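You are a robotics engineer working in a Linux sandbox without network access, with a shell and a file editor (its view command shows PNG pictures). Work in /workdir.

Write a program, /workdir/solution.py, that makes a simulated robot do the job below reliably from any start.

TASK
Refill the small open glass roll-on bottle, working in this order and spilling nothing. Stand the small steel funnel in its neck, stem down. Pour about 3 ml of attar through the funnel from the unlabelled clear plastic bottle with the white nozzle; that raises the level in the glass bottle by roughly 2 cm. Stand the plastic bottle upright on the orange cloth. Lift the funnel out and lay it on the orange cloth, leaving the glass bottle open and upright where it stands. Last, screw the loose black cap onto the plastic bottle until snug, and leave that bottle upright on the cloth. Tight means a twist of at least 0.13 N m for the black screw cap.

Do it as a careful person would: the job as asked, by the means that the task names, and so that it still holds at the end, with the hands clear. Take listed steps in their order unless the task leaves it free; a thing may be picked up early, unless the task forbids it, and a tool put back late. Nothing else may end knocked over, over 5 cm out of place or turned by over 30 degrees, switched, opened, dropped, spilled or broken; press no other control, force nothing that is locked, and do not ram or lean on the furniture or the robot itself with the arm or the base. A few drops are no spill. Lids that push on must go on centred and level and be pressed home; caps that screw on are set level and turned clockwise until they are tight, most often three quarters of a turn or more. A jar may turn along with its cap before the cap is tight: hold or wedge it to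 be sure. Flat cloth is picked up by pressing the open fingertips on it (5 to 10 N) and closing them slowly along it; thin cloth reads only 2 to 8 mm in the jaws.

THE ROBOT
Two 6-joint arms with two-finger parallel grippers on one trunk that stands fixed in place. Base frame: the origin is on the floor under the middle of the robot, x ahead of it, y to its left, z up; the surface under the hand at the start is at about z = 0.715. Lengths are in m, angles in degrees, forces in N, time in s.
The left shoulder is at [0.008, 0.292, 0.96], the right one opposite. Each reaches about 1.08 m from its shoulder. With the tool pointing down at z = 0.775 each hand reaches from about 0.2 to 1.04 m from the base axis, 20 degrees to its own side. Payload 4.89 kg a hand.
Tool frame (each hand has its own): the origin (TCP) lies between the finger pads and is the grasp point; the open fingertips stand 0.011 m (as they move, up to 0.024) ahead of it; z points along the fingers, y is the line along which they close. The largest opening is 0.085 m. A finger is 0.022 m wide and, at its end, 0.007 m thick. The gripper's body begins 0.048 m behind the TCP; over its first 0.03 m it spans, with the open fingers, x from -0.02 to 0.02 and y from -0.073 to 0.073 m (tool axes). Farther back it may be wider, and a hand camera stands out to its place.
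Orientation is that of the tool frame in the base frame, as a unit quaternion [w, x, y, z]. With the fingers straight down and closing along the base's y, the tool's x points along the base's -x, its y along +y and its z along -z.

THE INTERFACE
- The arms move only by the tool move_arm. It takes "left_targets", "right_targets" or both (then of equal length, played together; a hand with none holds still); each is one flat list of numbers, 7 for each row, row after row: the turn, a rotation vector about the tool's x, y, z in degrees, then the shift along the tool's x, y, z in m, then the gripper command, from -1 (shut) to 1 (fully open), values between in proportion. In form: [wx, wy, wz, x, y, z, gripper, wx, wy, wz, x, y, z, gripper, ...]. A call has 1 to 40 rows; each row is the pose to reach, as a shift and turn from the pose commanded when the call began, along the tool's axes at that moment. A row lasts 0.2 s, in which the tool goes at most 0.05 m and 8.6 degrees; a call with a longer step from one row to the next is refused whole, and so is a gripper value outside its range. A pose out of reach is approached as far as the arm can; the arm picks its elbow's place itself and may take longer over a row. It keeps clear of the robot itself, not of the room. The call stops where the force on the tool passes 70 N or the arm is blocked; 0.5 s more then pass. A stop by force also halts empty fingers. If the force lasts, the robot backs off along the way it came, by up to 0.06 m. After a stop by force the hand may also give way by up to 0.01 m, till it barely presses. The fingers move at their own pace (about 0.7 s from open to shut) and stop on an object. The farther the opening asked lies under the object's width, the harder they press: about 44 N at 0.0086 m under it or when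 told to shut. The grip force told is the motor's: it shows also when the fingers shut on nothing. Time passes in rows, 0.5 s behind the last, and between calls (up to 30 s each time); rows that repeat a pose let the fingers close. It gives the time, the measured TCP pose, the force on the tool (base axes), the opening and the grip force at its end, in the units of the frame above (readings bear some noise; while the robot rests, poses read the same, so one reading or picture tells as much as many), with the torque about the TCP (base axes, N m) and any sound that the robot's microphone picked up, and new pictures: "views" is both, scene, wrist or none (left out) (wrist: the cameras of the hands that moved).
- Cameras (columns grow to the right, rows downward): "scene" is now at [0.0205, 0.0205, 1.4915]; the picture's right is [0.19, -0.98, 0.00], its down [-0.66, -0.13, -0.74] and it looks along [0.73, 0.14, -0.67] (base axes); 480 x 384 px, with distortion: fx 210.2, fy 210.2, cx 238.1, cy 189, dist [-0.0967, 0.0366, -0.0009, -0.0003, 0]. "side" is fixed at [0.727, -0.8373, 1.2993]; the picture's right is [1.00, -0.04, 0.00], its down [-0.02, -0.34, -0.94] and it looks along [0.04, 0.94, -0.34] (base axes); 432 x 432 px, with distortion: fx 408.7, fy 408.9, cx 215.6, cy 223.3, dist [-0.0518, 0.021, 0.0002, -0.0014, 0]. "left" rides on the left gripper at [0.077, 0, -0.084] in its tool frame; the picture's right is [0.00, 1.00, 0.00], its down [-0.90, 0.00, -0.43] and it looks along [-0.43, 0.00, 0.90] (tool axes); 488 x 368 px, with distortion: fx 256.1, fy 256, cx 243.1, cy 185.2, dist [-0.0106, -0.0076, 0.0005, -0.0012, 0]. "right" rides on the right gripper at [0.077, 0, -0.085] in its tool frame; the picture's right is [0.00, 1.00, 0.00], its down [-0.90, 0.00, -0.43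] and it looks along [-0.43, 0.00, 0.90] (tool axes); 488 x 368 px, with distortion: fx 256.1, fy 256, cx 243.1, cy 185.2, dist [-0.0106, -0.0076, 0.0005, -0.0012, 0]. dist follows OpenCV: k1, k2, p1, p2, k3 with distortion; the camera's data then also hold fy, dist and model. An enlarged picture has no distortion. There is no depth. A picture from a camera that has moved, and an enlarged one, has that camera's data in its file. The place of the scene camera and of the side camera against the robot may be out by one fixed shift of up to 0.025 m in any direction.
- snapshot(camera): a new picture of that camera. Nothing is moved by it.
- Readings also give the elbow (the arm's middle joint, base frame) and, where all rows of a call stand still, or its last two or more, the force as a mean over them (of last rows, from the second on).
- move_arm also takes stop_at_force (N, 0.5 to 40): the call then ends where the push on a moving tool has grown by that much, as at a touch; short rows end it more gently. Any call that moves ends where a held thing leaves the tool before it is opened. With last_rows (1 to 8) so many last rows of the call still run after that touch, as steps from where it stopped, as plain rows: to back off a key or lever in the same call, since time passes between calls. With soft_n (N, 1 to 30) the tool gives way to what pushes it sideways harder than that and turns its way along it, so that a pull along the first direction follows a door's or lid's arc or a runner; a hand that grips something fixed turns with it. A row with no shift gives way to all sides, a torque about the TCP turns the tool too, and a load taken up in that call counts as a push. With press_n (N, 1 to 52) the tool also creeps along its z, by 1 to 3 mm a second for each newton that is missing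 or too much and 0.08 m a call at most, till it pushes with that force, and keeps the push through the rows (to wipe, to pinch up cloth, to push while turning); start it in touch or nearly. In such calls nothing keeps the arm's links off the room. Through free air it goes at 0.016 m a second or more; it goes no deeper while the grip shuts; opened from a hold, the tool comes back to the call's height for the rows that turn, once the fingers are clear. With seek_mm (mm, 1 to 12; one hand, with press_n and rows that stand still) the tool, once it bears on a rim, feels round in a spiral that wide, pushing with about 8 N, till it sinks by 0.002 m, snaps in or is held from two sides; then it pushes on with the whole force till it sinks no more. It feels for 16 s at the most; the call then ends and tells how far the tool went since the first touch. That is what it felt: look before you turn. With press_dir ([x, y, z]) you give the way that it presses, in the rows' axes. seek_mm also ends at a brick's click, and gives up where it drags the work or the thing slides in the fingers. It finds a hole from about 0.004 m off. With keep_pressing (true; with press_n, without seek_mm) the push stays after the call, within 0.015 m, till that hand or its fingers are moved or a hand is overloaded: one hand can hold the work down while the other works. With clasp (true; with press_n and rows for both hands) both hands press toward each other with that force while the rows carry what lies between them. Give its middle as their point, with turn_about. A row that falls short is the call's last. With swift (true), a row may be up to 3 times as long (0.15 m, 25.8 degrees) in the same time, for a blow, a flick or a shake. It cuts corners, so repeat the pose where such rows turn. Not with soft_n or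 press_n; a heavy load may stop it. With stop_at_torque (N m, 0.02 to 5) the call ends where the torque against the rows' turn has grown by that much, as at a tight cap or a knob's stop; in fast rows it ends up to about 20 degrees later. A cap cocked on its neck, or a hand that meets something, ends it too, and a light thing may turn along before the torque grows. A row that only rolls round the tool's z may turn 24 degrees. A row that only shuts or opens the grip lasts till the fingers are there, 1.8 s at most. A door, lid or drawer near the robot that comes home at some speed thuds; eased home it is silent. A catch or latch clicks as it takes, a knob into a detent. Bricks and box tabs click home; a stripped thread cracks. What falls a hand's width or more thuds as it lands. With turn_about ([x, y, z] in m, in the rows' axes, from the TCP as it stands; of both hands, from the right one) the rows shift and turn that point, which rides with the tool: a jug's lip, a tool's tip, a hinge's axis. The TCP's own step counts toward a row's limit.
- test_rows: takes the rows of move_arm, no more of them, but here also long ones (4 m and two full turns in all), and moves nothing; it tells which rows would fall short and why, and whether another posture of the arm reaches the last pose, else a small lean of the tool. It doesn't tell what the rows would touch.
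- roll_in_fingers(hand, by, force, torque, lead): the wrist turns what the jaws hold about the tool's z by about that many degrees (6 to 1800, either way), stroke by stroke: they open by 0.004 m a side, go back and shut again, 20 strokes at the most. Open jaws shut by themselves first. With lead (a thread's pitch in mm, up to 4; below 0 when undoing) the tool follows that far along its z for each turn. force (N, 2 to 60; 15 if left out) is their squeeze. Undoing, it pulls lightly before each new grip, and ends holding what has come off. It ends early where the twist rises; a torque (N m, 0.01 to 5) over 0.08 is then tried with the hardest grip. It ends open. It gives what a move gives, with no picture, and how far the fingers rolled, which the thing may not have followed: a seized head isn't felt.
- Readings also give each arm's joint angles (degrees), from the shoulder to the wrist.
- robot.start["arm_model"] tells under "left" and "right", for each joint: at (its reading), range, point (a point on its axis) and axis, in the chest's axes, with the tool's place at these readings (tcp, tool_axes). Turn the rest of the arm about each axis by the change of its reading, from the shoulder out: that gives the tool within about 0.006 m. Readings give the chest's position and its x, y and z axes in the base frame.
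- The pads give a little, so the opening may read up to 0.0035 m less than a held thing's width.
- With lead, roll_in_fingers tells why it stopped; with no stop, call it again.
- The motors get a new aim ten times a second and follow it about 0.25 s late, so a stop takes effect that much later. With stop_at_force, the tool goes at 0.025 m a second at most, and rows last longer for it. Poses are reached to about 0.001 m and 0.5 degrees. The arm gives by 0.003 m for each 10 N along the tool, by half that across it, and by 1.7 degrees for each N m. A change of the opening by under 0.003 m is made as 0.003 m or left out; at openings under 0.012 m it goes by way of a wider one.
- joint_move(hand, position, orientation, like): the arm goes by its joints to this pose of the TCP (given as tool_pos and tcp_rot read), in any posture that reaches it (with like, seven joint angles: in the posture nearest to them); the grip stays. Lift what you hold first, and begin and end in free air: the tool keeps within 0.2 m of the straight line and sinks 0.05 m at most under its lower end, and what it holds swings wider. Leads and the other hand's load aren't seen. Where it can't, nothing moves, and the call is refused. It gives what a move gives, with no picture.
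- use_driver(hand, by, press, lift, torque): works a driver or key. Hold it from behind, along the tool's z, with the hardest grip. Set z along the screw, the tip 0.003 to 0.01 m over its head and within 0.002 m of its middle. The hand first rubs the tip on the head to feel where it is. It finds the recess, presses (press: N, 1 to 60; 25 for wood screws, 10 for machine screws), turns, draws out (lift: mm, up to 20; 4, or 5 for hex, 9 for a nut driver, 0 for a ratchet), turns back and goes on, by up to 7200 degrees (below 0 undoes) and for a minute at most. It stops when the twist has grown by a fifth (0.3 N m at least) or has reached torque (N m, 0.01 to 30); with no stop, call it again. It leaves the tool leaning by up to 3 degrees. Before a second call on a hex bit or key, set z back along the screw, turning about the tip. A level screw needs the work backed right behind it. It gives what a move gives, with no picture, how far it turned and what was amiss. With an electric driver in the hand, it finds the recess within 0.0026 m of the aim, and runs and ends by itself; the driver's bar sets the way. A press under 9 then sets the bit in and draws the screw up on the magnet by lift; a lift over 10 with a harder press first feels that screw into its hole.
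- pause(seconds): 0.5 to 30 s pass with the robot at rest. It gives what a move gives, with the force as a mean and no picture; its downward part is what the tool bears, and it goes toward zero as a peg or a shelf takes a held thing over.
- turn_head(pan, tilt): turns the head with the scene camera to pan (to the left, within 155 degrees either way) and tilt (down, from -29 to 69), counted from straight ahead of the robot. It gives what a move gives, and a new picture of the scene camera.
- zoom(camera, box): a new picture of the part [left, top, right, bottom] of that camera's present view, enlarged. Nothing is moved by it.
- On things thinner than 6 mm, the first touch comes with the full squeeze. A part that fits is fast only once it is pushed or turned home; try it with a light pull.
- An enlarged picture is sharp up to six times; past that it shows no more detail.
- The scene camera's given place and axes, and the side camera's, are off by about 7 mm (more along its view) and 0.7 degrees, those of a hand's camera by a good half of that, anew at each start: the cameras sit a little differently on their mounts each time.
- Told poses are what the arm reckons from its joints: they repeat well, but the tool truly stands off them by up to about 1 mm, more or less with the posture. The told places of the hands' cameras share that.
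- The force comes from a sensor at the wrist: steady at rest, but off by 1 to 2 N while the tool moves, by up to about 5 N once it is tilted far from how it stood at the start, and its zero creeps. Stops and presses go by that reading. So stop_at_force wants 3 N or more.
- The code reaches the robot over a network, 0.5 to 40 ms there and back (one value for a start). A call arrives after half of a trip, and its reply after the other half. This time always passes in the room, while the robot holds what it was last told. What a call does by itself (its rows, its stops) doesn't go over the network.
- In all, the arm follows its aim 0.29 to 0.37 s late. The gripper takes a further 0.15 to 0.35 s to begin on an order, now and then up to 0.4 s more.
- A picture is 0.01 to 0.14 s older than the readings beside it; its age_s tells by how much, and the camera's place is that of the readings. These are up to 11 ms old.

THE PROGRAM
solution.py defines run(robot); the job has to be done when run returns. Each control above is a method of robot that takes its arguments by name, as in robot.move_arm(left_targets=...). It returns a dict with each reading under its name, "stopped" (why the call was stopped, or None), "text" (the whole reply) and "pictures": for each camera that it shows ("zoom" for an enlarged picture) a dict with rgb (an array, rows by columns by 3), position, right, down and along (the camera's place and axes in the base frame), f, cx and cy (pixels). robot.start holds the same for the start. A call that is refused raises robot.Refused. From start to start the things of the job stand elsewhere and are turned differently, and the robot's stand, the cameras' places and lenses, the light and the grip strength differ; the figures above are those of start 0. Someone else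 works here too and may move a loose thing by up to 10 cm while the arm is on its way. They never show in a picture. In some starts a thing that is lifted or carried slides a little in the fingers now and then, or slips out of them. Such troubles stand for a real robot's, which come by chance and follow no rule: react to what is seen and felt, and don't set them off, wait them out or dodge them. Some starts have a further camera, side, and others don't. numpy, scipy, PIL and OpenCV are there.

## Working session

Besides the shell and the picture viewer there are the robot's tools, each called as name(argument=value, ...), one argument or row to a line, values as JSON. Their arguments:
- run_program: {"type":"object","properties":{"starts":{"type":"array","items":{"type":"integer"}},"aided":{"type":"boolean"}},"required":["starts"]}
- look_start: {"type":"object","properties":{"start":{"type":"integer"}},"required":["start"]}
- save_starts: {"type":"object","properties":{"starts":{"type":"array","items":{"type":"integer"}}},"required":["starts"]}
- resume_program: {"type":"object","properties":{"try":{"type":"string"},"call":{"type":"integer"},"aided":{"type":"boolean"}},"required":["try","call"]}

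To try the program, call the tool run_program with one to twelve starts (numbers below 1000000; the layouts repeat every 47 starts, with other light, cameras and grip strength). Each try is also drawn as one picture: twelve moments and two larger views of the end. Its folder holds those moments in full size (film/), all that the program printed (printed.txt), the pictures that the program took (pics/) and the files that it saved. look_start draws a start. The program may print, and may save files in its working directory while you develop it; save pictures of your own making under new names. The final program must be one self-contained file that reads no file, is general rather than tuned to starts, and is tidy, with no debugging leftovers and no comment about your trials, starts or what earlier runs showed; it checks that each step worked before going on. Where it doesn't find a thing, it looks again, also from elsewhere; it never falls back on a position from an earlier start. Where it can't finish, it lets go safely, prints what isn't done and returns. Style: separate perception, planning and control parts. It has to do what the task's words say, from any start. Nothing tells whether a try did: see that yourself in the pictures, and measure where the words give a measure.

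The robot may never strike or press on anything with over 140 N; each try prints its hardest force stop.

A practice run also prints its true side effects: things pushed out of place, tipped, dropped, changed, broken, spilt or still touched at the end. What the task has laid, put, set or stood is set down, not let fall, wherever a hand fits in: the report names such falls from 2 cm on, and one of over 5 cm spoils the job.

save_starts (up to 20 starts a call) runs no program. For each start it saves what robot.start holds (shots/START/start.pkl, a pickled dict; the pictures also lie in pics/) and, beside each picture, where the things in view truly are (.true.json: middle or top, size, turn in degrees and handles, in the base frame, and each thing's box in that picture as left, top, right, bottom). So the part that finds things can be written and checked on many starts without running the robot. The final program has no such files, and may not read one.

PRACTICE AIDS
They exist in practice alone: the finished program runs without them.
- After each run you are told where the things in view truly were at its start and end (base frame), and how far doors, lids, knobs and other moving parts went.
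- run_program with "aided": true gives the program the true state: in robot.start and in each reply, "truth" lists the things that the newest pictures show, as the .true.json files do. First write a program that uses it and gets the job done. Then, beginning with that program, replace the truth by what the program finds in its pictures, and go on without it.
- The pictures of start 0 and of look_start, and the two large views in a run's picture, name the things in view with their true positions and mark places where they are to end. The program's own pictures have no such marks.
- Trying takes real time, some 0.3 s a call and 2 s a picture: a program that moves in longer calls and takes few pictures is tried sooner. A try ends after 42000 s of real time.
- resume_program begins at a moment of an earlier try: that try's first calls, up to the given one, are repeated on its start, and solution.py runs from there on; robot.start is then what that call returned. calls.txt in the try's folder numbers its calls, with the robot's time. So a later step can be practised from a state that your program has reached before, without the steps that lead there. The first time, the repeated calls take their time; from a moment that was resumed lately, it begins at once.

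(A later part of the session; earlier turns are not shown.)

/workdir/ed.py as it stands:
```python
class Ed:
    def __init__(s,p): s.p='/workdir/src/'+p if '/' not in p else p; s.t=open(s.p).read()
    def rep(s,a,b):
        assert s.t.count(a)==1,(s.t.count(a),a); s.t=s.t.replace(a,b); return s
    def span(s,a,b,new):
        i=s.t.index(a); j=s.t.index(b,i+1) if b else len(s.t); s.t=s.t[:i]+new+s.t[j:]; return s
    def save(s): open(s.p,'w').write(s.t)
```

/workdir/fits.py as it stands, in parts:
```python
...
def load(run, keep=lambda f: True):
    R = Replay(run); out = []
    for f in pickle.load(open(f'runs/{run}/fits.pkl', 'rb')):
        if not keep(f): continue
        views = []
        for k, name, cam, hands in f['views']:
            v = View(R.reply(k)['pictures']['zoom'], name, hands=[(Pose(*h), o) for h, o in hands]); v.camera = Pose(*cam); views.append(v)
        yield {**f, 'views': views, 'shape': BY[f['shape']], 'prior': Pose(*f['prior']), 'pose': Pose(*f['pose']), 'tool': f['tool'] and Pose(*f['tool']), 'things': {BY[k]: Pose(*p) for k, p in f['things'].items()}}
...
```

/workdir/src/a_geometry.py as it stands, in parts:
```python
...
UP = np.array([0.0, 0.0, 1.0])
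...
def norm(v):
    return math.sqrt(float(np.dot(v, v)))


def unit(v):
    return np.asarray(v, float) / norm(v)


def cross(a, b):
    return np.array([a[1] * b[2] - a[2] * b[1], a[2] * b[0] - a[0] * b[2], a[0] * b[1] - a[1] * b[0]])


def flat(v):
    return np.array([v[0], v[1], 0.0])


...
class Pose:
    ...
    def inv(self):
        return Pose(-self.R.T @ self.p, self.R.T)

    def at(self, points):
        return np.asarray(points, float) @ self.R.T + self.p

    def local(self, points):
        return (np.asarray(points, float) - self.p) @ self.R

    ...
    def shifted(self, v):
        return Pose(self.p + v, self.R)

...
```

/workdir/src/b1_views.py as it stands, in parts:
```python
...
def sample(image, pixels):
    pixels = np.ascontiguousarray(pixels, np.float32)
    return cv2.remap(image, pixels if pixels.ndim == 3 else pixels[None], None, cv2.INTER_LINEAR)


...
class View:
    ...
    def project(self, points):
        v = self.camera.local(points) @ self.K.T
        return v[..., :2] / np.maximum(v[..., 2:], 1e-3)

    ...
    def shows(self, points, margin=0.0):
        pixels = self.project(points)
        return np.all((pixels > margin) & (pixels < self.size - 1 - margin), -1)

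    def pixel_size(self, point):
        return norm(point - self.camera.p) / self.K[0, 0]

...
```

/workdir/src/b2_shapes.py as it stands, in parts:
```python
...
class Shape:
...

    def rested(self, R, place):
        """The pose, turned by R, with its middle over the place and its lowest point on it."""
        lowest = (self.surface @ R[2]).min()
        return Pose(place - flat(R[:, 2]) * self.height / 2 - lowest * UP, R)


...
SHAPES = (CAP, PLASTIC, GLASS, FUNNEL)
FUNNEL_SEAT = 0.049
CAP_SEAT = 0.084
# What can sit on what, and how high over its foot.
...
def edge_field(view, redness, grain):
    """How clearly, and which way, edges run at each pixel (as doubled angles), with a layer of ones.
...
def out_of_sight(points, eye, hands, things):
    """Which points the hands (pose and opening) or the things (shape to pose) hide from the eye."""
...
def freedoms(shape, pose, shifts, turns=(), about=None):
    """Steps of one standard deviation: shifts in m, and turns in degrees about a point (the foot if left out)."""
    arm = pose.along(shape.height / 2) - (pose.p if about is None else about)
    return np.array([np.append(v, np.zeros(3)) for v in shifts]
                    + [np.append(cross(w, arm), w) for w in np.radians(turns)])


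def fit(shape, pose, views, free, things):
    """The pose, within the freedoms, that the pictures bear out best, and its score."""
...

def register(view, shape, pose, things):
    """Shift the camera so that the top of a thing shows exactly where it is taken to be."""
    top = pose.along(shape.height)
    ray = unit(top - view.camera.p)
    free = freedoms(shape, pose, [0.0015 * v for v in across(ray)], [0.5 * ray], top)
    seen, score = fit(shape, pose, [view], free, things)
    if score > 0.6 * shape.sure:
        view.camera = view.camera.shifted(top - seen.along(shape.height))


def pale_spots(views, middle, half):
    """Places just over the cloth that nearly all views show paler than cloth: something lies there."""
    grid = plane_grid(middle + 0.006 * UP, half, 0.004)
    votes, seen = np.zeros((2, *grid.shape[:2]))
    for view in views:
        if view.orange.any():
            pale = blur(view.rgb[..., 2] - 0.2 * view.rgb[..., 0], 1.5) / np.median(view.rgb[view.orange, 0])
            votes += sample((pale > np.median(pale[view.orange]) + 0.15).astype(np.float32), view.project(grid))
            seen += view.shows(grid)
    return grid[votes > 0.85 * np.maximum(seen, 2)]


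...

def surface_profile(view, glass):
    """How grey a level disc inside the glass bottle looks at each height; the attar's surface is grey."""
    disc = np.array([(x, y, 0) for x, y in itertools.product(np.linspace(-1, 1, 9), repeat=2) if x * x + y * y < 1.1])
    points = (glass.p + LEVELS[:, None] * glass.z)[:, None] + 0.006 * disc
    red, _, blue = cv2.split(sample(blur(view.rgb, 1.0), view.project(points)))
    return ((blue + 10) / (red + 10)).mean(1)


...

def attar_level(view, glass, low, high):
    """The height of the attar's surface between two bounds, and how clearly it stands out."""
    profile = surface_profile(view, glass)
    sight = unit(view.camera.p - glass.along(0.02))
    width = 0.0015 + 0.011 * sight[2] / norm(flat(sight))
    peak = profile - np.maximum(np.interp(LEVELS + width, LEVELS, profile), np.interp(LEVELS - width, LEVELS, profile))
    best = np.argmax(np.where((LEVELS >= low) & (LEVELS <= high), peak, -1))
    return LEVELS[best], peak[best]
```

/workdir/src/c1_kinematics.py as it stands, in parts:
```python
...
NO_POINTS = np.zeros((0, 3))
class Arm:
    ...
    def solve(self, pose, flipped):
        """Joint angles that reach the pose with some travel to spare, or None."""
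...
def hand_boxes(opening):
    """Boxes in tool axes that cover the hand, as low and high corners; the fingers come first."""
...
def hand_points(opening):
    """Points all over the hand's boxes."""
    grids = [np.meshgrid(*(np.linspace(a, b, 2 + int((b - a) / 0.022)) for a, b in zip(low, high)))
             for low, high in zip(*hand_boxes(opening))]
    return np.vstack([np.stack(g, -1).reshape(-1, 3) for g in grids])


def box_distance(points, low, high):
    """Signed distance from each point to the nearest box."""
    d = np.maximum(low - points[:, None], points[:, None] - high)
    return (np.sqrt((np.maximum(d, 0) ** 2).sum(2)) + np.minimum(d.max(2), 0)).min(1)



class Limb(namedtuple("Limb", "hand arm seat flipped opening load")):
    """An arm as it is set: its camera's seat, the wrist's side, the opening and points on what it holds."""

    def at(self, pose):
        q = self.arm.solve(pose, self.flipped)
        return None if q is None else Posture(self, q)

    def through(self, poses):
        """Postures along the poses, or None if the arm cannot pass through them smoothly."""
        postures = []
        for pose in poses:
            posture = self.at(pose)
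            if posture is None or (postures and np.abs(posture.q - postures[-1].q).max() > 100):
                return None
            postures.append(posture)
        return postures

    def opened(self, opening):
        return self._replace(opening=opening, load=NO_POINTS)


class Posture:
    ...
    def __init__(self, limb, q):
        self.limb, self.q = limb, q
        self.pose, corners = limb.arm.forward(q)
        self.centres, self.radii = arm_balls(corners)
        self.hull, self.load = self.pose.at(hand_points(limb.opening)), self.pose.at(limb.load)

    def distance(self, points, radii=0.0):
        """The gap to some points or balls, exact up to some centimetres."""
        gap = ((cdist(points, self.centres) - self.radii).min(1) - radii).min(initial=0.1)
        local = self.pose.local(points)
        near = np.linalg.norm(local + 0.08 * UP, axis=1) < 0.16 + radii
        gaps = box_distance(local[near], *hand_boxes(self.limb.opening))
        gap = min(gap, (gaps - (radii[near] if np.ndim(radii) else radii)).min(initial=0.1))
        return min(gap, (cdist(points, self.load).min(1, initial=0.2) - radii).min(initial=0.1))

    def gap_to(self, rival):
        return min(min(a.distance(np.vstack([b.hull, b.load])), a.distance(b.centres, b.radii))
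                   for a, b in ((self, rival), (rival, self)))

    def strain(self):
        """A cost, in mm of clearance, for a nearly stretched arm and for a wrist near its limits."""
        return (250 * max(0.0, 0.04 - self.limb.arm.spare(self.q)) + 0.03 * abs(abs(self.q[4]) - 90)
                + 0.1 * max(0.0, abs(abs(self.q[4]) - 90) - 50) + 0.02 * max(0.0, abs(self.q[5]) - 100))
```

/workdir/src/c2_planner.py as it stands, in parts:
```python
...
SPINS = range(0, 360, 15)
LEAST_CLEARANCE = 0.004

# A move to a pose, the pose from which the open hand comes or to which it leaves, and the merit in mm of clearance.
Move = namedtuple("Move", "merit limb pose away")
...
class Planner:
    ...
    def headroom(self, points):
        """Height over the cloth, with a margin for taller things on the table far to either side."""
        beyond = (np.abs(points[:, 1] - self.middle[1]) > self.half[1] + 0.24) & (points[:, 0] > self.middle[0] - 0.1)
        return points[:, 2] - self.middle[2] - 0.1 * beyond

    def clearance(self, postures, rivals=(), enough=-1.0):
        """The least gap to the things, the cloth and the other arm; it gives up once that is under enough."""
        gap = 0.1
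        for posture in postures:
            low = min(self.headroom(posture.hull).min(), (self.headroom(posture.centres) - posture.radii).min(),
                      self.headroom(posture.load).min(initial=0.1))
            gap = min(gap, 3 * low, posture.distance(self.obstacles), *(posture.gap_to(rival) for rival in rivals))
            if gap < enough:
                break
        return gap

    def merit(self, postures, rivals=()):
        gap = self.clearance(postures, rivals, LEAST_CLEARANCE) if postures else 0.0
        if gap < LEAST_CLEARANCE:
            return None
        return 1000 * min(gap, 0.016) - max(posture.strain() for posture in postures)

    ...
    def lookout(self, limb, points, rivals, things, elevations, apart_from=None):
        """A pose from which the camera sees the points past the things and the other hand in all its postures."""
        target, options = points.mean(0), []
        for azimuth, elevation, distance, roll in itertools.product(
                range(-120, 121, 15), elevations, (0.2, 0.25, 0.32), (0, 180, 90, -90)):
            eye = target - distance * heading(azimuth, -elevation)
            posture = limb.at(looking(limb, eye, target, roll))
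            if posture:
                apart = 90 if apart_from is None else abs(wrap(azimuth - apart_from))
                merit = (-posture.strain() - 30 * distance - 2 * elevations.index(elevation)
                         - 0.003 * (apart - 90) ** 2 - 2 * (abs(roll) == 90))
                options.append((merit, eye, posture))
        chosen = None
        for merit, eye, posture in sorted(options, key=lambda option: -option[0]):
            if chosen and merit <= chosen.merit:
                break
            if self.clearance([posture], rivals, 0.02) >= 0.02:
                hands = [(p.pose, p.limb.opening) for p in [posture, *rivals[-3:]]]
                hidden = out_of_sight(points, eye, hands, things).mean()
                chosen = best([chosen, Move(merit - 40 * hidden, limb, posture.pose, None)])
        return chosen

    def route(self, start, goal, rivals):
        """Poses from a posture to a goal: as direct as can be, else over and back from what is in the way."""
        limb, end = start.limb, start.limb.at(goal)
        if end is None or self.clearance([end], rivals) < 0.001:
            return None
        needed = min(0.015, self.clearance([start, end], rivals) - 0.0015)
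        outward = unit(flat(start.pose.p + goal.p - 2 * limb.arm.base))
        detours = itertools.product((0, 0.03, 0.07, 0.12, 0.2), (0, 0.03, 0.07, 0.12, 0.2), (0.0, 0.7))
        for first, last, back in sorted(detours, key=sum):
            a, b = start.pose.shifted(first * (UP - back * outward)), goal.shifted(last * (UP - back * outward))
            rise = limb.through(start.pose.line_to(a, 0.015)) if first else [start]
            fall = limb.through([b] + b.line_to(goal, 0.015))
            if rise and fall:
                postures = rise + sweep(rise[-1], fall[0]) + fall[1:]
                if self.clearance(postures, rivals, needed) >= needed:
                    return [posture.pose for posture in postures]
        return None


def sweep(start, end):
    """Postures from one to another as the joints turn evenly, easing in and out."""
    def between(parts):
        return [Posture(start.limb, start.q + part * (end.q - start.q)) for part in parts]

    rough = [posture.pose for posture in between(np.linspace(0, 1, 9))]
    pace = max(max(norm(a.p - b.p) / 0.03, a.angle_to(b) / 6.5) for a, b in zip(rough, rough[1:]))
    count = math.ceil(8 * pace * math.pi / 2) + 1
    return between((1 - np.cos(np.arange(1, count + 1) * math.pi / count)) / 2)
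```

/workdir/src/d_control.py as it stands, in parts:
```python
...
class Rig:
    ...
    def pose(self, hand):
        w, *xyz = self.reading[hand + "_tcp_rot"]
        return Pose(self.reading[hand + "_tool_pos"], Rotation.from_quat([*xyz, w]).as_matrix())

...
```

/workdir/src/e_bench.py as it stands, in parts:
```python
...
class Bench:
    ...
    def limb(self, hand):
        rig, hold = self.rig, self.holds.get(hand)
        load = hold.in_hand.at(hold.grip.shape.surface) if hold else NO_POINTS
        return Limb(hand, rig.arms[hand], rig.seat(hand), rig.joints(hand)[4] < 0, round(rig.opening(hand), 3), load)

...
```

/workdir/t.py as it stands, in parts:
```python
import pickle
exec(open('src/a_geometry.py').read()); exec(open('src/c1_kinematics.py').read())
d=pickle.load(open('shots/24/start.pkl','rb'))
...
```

View /workdir/v/m.png

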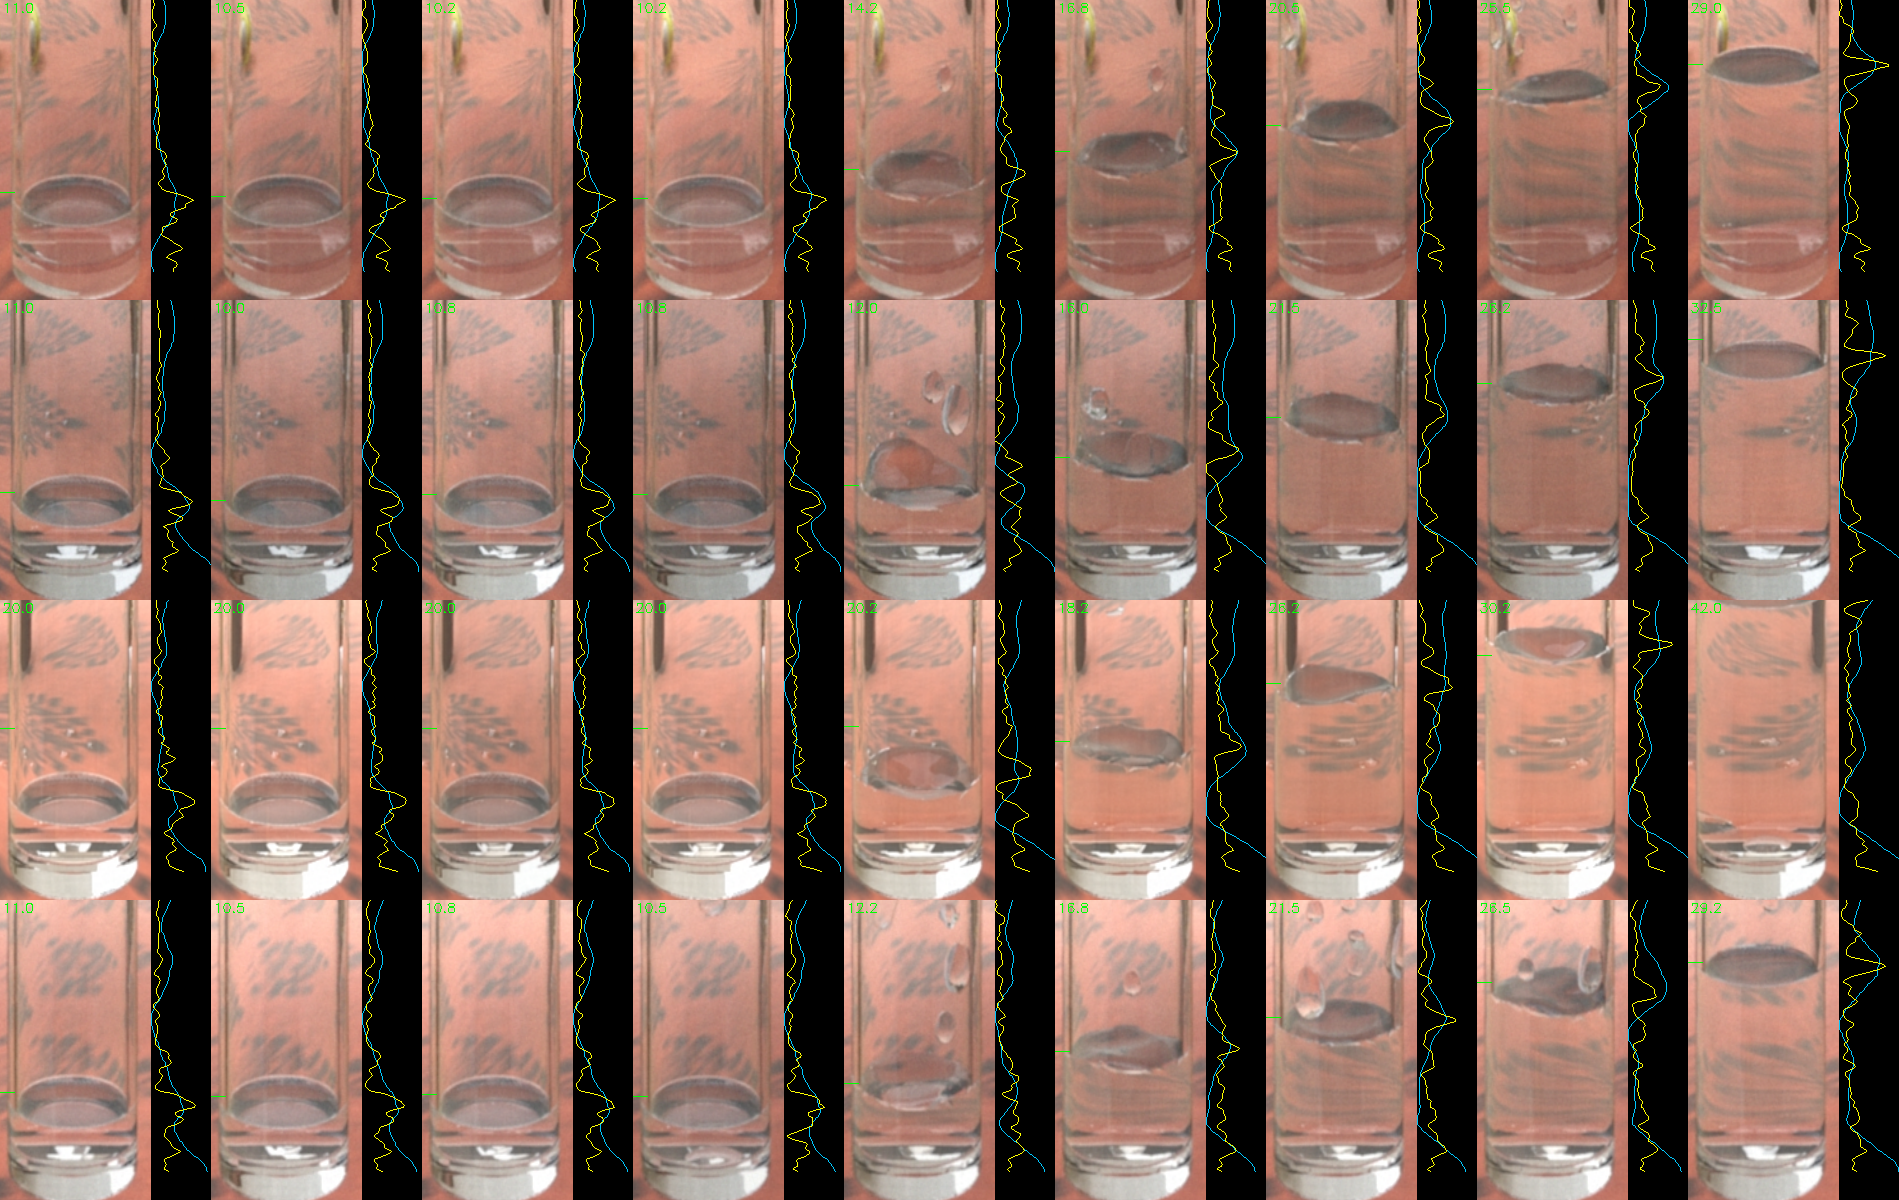

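```bash
cd /workdir && cp -r src bak/023a
python - <<'E'
from ed import Ed
e=Ed('b2_shapes.py')
e.rep('''    def rested(self, R, place):''','''    def distance(self, points):
        """How far points in its own axes are from the thing; next to nothing inside it."""
        beside = np.maximum(np.hypot(points[:, :1], points[:, 1:2]) - self.discs[:, 0], 0)
        return np.hypot(beside, points[:, 2:] - self.discs[:, 1]).min(1)

    def rested(self, R, place):''')
e.span('def register(','def pale_spots(','''def displacement(view, shape, pose, point, things):
    """How far across the line of sight a point of a thing shows from where it is taken to be."""
    ray = unit(point - view.camera.p)
    aside = unit(cross(ray, pose.z))
    free = freedoms(shape, pose, [0.0013 * aside, 0.0008 * cross(ray, aside)], [(0.2 + 0.5 * shape.wobble) * ray], point)
    seen, score = fit(shape, pose, [view], free, things)
    return (seen.at(pose.local(point)) - point) * (score > 0.6 * shape.sure)


def foot_error(views, shape, pose, things):
    """The level shift that has a thing's foot just where each view shows it to the left or right."""
    sides = np.array([unit(cross(pose.p - view.camera.p, UP)) for view in views])
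    seen = [side @ displacement(view, shape, pose, pose.p, things) for side, view in zip(sides, views)]
    return np.linalg.solve(sides.T @ sides + 0.05 * np.eye(3), sides.T @ seen)


''')
e.span('def surface_profile(',None,'''def attar_level(view, glass, low, high):
    """The height of the attar's still surface between two bounds, and how clearly its edge shows."""
    levels, around = np.arange(low, high, 0.0002), np.linspace(0, 2 * math.pi, 48, endpoint=False)
    ring = np.column_stack([np.cos(around), np.sin(around), 0 * around])
    points = (glass.p + levels[:, None] * glass.z)[:, None] + GLASS_BORE * ring
    pixels = view.project(points)
    along = view.project(points + 0.001 * np.cross(UP, ring)) - pixels
    lengths, doubled = np.linalg.norm(along, axis=2), 2 * np.arctan2(along[..., 1], along[..., 0])
    found = sample(edge_field(view, 0.2, round(0.0002 / view.pixel_size(glass.p), 1)), pixels)
    scores = -(lengths * (found[..., 0] * np.cos(doubled) + found[..., 1] * np.sin(doubled))).sum(1) / lengths.sum(1)
    top = np.flatnonzero(scores >= min(0.8 * scores.max(), scores.max()))[-1]
    best = np.argmax(np.where(np.abs(levels - levels[top]) < 0.001, scores, -1))
    return levels[best], scores[best]
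''')
e.rep('FUNNEL_SEAT = 0.049\n','GLASS_BORE = 0.0072\nFUNNEL_SEAT = 0.049\n')
e.save()
E
cat > lev2.py <<'E'
from fits import *
for run in sys.argv[1:]:
    fs=list(load(run,lambda f:f['kind']=='level')); print(run)
    for r in (.0068,.0072,.0076):
        GLASS_BORE=r; o=[]
        for f in fs[:3]+fs[-3:]:
            l,c=attar_level(f['views'][0],f['pose'],.006,.046); c2=max(attar_level(f['views'][0],f['pose'],*b)[1] for b in ((.011,l-.002),(l+.002,.046)) if b[1]>b[0]+.001); o.append('%.1f %.2f/%.2f'%(1000*l,c,c2))
        print(r,' | '.join(o))
E
python lev2.py 022_start3 022_start4 022_start5 018_start7
```

```text
022_start3
0.0068 10.0 0.53/0.14 | 10.0 0.60/0.18 | 10.0 0.56/0.17 | 27.2 0.35/0.17 | 28.4 0.41/0.17 | 28.8 0.65/0.18
0.0072 10.0 0.53/0.14 | 10.0 0.60/0.18 | 10.0 0.56/0.17 | 27.2 0.35/0.17 | 28.4 0.41/0.17 | 28.8 0.65/0.18
0.0076 10.0 0.53/0.14 | 10.0 0.60/0.18 | 10.0 0.56/0.17 | 27.2 0.35/0.17 | 28.4 0.41/0.17 | 28.8 0.65/0.18
022_start4
0.0068 9.6 0.48/0.19 | 10.2 0.47/0.17 | 10.2 0.44/0.18 | 28.2 0.44/0.20 | 30.2 0.54/0.19 | 30.2 0.59/0.22
0.0072 9.6 0.48/0.19 | 10.2 0.47/0.17 | 10.2 0.44/0.18 | 28.2 0.44/0.20 | 30.2 0.54/0.19 | 30.2 0.59/0.22
0.0076 9.6 0.48/0.19 | 10.2 0.47/0.17 | 10.2 0.44/0.18 | 28.2 0.44/0.20 | 30.2 0.54/0.19 | 30.2 0.59/0.22
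022_start5
0.0068 10.2 0.51/0.28 | 10.2 0.53/0.19 | 10.2 0.55/0.20 | 35.4 0.64/0.31 | 38.0 0.65/0.27 | 39.2 0.68/0.25
0.0072 10.2 0.51/0.28 | 10.2 0.53/0.19 | 10.2 0.55/0.20 | 35.4 0.64/0.31 | 38.0 0.65/0.27 | 39.2 0.68/0.25
0.0076 10.2 0.51/0.28 | 10.2 0.53/0.19 | 10.2 0.55/0.20 | 35.4 0.64/0.31 | 38.0 0.65/0.27 | 39.2 0.68/0.25
018_start7
0.0068 9.2 0.56/0.19 | 9.2 0.52/0.25 | 9.0 0.52/0.23 | 26.8 0.46/0.30 | 27.6 0.39/0.27 | 28.8 0.58/0.28
0.0072 9.2 0.56/0.19 | 9.2 0.52/0.25 | 9.0 0.52/0.23 | 26.8 0.46/0.30 | 27.6 0.39/0.27 | 28.8 0.58/0.28
0.0076 9.2 0.56/0.19 | 9.2 0.52/0.25 | 9.0 0.52/0.23 | 26.8 0.46/0.30 | 27.6 0.39/0.27 | 28.8 0.58/0.28
```

```bash
cd /workdir && python - <<'E'
from ed import Ed
e=Ed('c1_kinematics.py')
e.rep('''


class Limb(namedtuple("Limb", "hand arm seat flipped opening load")):
    """An arm as it is set: its camera's seat, the wrist's side, the opening and points on what it holds."""
''','''

class Limb(namedtuple("Limb", "hand arm seat flipped opening loads")):
    """An arm as it is set: its camera's seat, the wrist's side, the opening and what it holds (shape to pose)."""
''')
e.rep('load=NO_POINTS','loads={}')
e.rep('''        self.hull, self.load = self.pose.at(hand_points(limb.opening)), self.pose.at(limb.load)
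''','''        self.hull = self.pose.at(np.vstack([hand_points(limb.opening),
                                            *(pose.at(shape.surface) for shape, pose in limb.loads.items())]))
''')
e.span('        gap = ((cdist(points, self.centres)','    def strain(','''        gap = ((cdist(points, self.centres) - self.radii).min(1) - radii).min(initial=0.1)
        local = self.pose.local(points)
        near = np.linalg.norm(local + 0.07 * UP, axis=1) < 0.17 + radii
        gaps = box_distance(local[near], *hand_boxes(self.limb.opening))
        for shape, pose in self.limb.loads.items():
            gaps = np.minimum(gaps, shape.distance(pose.local(local[near])))
        return min(gap, (gaps - (radii[near] if np.ndim(radii) else radii)).min(initial=0.1))

    def gap_to(self, rival):
        return min(min(a.distance(b.hull), a.distance(b.centres, b.radii)) for a, b in ((self, rival), (rival, self)))

''')
e.save()

e=Ed('c2_planner.py')
e.rep('LEAST_CLEARANCE = 0.004\n','LEAST_CLEARANCE, TRAVEL_CLEARANCE = 0.004, 0.018\n')
e.span('    def clearance(','    def merit(','''    def clearance(self, postures, rivals=(), enough=-1.0, floor=0.0):
        """The least gap to the things, the other arm and a floor over the cloth; it gives up once under enough."""
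        gap = 0.1
        for posture in postures:
            low = min(self.headroom(posture.hull).min(), (self.headroom(posture.centres) - posture.radii).min()) - floor
            gap = min(gap, 3 * low, posture.distance(self.obstacles), *(posture.gap_to(rival) for rival in rivals))
            if gap < enough:
                break
        return gap

''')
e.rep('''                hidden = out_of_sight(points, eye, hands, things).mean()
                chosen = best([chosen, Move(merit - 40 * hidden, limb, posture.pose, None)])
''','''                hidden = out_of_sight(points, eye, hands, things).mean()
                backed = out_of_sight(eye + 1.6 * (points - eye), eye, (), things).mean()
                chosen = best([chosen, Move(merit - 30 * hidden - 12 * backed, limb, posture.pose, None)])
''')
e.span('    def route(','def sweep(','''    def ramps(self, posture, rivals, floor):
        """Straight ways up, or up and back, from a posture into open air, each with a cost."""
        least = min(0.008, self.clearance([posture], rivals) - 0.0015)
        back = unit(flat(posture.limb.arm.base - posture.pose.p))
        ways = [(0.0, [posture])] * bool(self.clearance([posture], rivals, floor=floor) >= TRAVEL_CLEARANCE)
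        for slant in (0.0, 0.7, 2.5):
            postures = [posture]
            for count in range(1, 25):
                step = posture.limb.at(posture.pose.shifted(0.01 * count * unit(UP + slant * back)))
                if not step or np.abs(step.q - postures[-1].q).max() > 30 or self.clearance([step], rivals) < least:
                    break
                postures = postures + [step]
                if count % 3 == 0 and self.clearance([step], rivals, floor=floor) >= TRAVEL_CLEARANCE:
                    ways.append((0.01 * count + 0.04 * slant, postures))
        return ways

    def route(self, start, goal, rivals, floor=0.0):
        """Poses from a posture to a goal: out into open air, across above the floor, and in again."""
        end = start.limb.at(goal)
        if end is None or self.clearance([end], rivals) < 0.001:
            return None
        pairs = itertools.product(self.ramps(start, rivals, floor), self.ramps(end, rivals, floor))
        for (_, rise), (_, fall) in sorted(pairs, key=lambda pair: pair[0][0] + pair[1][0])[:150]:
            across_ = sweep(rise[-1], fall[-1])
            if self.clearance(across_, rivals, TRAVEL_CLEARANCE, floor) >= TRAVEL_CLEARANCE:
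                return [posture.pose for posture in rise[2::2] + across_ + fall[::2][::-1]]
        return None


''')
e.t=e.t.replace('across_','middle')
e.save()
E
grep -n "load" src/*.py | grep -v loads; cat t6.py
```

```text
src/e_bench.py:43:        load = hold.in_hand.at(hold.grip.shape.surface) if hold else NO_POINTS
src/e_bench.py:44:        return Limb(hand, rig.arms[hand], rig.seat(hand), rig.joints(hand)[4] < 0, round(rig.opening(hand), 3), load)
exec(open('off.py').read())
import json
def layout(s):
    th={}
    for f in glob.glob(f'shots/{s}/pics/*.true.json'):
        for t in json.load(open(f))['things']: th.setdefault(t['name'],t)
    C=np.array(th['orange cloth']['top']); things={}
    for sh in (GLASS,FUNNEL,PLASTIC): things[sh]=Pose([*th[NAMES[sh]]['centre'][:2],0.845])
    if s==18: things[FUNNEL]=FUNNEL.rested(leaning(-95,68),things[FUNNEL].p)
    things[CAP]=Pose(C+[-0.032,0.051,0])
    d=pickle.load(open(f'shots/{s}/start.pkl','rb')); limbs=[]
    for h in HANDS:
        q=d[h+'_tcp_rot']; T=Pose(d[h+'_tool_pos'],Rotation.from_quat([*q[1:],q[0]]).as_matrix())
        limbs.append(Limb(h,Arm(d,h),T.inv()*told_camera(d['pictures'][h]),False,0.085,NO_POINTS))
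    return Planner(C+[-0.004,0.008,0],(0.125,0.195),things,C+np.array([[0.02+x,-0.006+y,z] for x in(-.006,.006) for y in (-.006,.006) for z in (.006,.014)])),limbs
def d(m):
    if not m: return 'NONE'
    z=m.pose.z; return '%s%s az%d p%d r%d m%.0f'%(m.limb.hand[0],'F' if m.limb.flipped else '',azimuth_of(z),angle_between(z,-UP),180*(m.pose.R[2,0]>0),m.merit)
if __name__=='__main__':
  for s in eval(sys.argv[1]):
   try:
    P,limbs=layout(s); t=time.time(); o=[]
    g=P.grasp(FUNNEL_GRIP,limbs,Planner.seating); o.append('F '+d(g))
    P=P.supposing({**P.things,FUNNEL:P.things[GLASS].raised(FUNNEL_SEAT)})
    g=P.grasp(POURING_GRIP,limbs,lambda p,l,i:best(p.pours(l,i))); o.append('P '+d(g))
    ih=g.pose.inv()*P.things[PLASTIC]; Q=P.supposing(without(P.things,PLASTIC)); pr=Q.pours(g.limb,ih)[0]; o.append('pour az%d w%d'%(pr.azimuth,pr.way))
    limbs=[g.limb if l.hand==g.limb.hand else l for l in limbs]; H=[l for l in limbs if l.hand!=g.limb.hand][0]
    lk=Q.lookout(H,Q.things[GLASS].at(GLASS.surface[GLASS.surface[:,2]<0.04]),pr.postures,without(Q.things,GLASS),(22,30,15)); o.append('look '+d(lk))
    t1=time.time()
    m=Q.bottle_place(g.limb,ih,limbs); R=Q.supposing({**Q.things,PLASTIC:m.pose*ih})
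    o.append('stand %s %s'%(((m.pose*ih).p-P.middle)[:2].round(2),d(m)))
    f=R.grasp(FUNNEL_GRIP,limbs,lambda p,l,i:best(p.layings(l,i,4))); o.append('out '+d(f)); ih=f.pose.inv()*R.things[FUNNEL]
    limbs=[f.limb if l.hand==f.limb.hand else l for l in limbs]
    R=R.supposing(without(R.things,FUNNEL)); m=R.funnel_place(f.limb,ih,limbs); o.append('lay t%d %s'%((m.pose*ih).tilt,d(m)))
    R=R.supposing({**R.things,FUNNEL:m.pose*ih}); c=R.cap_grasp(limbs); o.append('cap '+d(c))
    if c:
        k=R.supposing(without(R.things,CAP)).capping(c.limb,c.pose.inv()*R.things[CAP],R.holders([l for l in limbs if l.hand!=c.limb.hand][0])); o.append('hold az%d swing %d'%(azimuth_of(k.holder.pose.z),15*len(k.swing)-15))
    print(s,'|'.join(o[:3]+o[4:]).replace(' r180','^').replace(' r0',''),'%.0fs'%(time.time()-t),flush=True)
   except Exception as e: print(s,'FAIL',o,repr(e))
```

```bash
cd /workdir && cat > solution.py <<'E'
import time, resource, numpy as np
def run(robot):
    print(resource.getrlimit(resource.RLIMIT_AS), resource.getrlimit(resource.RLIMIT_CPU), flush=True)
    t = time.time()
    while time.time() - t < 200: np.linalg.inv(np.eye(50))
    robot.pause(seconds=0.5); print('computed', time.process_time(), flush=True)
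    keep = []
    for k in range(8):
        keep.append(np.ones(25_000_000)); robot.pause(seconds=0.5); print(200 * (k + 1), end=' ', flush=True)
E
```

```text
(no output)
```

run_program(
  starts=[0],
  aided=true,
)

```text
start 0: the program ran to its end; ended at 40 s after 9 calls; force stops 0; side effects: none; picture: runs/023_start0/film.png
truly, at the start (base frame, m): small steel funnel middle [0.981, -0.125, 0.865], turned 48.0 degrees; roll-on bottle middle [0.918, -0.121, 0.878], turned -180.0 degrees; cloth-covered stand middle [0.971, -0.037, 0.78], turned -90.0 degrees; plain plastic bottle middle [1.005, 0.009, 0.891], turned -51.0 degrees; orange cloth top [0.975, -0.045, 0.845], turned -90.0 degrees
truly, at the end (base frame, m): small steel funnel middle [0.981, -0.125, 0.865], turned 48.0 degrees; roll-on bottle middle [0.918, -0.121, 0.878], turned -180.0 degrees; cloth-covered stand middle [0.971, -0.037, 0.78], turned -90.0 degrees; plain plastic bottle middle [1.005, 0.009, 0.891], turned -51.0 degrees; orange cloth top [0.975, -0.045, 0.845], turned -90.0 degrees
(-1, -1) (-1, -1)
computed 200.025514023
200 400 600 800 1000 1200 1400 1600
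```

```bash
cd /workdir
grep -n "def ramps\|def attar_level\|def foot_error\|loads" src/*.py | head -20
```

```text
src/b2_shapes.py:246:def foot_error(views, shape, pose, things):
src/b2_shapes.py:301:def attar_level(view, glass, low, high):
src/c1_kinematics.py:119:class Limb(namedtuple("Limb", "hand arm seat flipped opening loads")):
src/c1_kinematics.py:137:        return self._replace(opening=opening, loads={})
src/c1_kinematics.py:148:                                            *(pose.at(shape.surface) for shape, pose in limb.loads.items())]))
src/c1_kinematics.py:156:        for shape, pose in self.limb.loads.items():
src/c2_planner.py:229:    def ramps(self, posture, rivals, floor):
```

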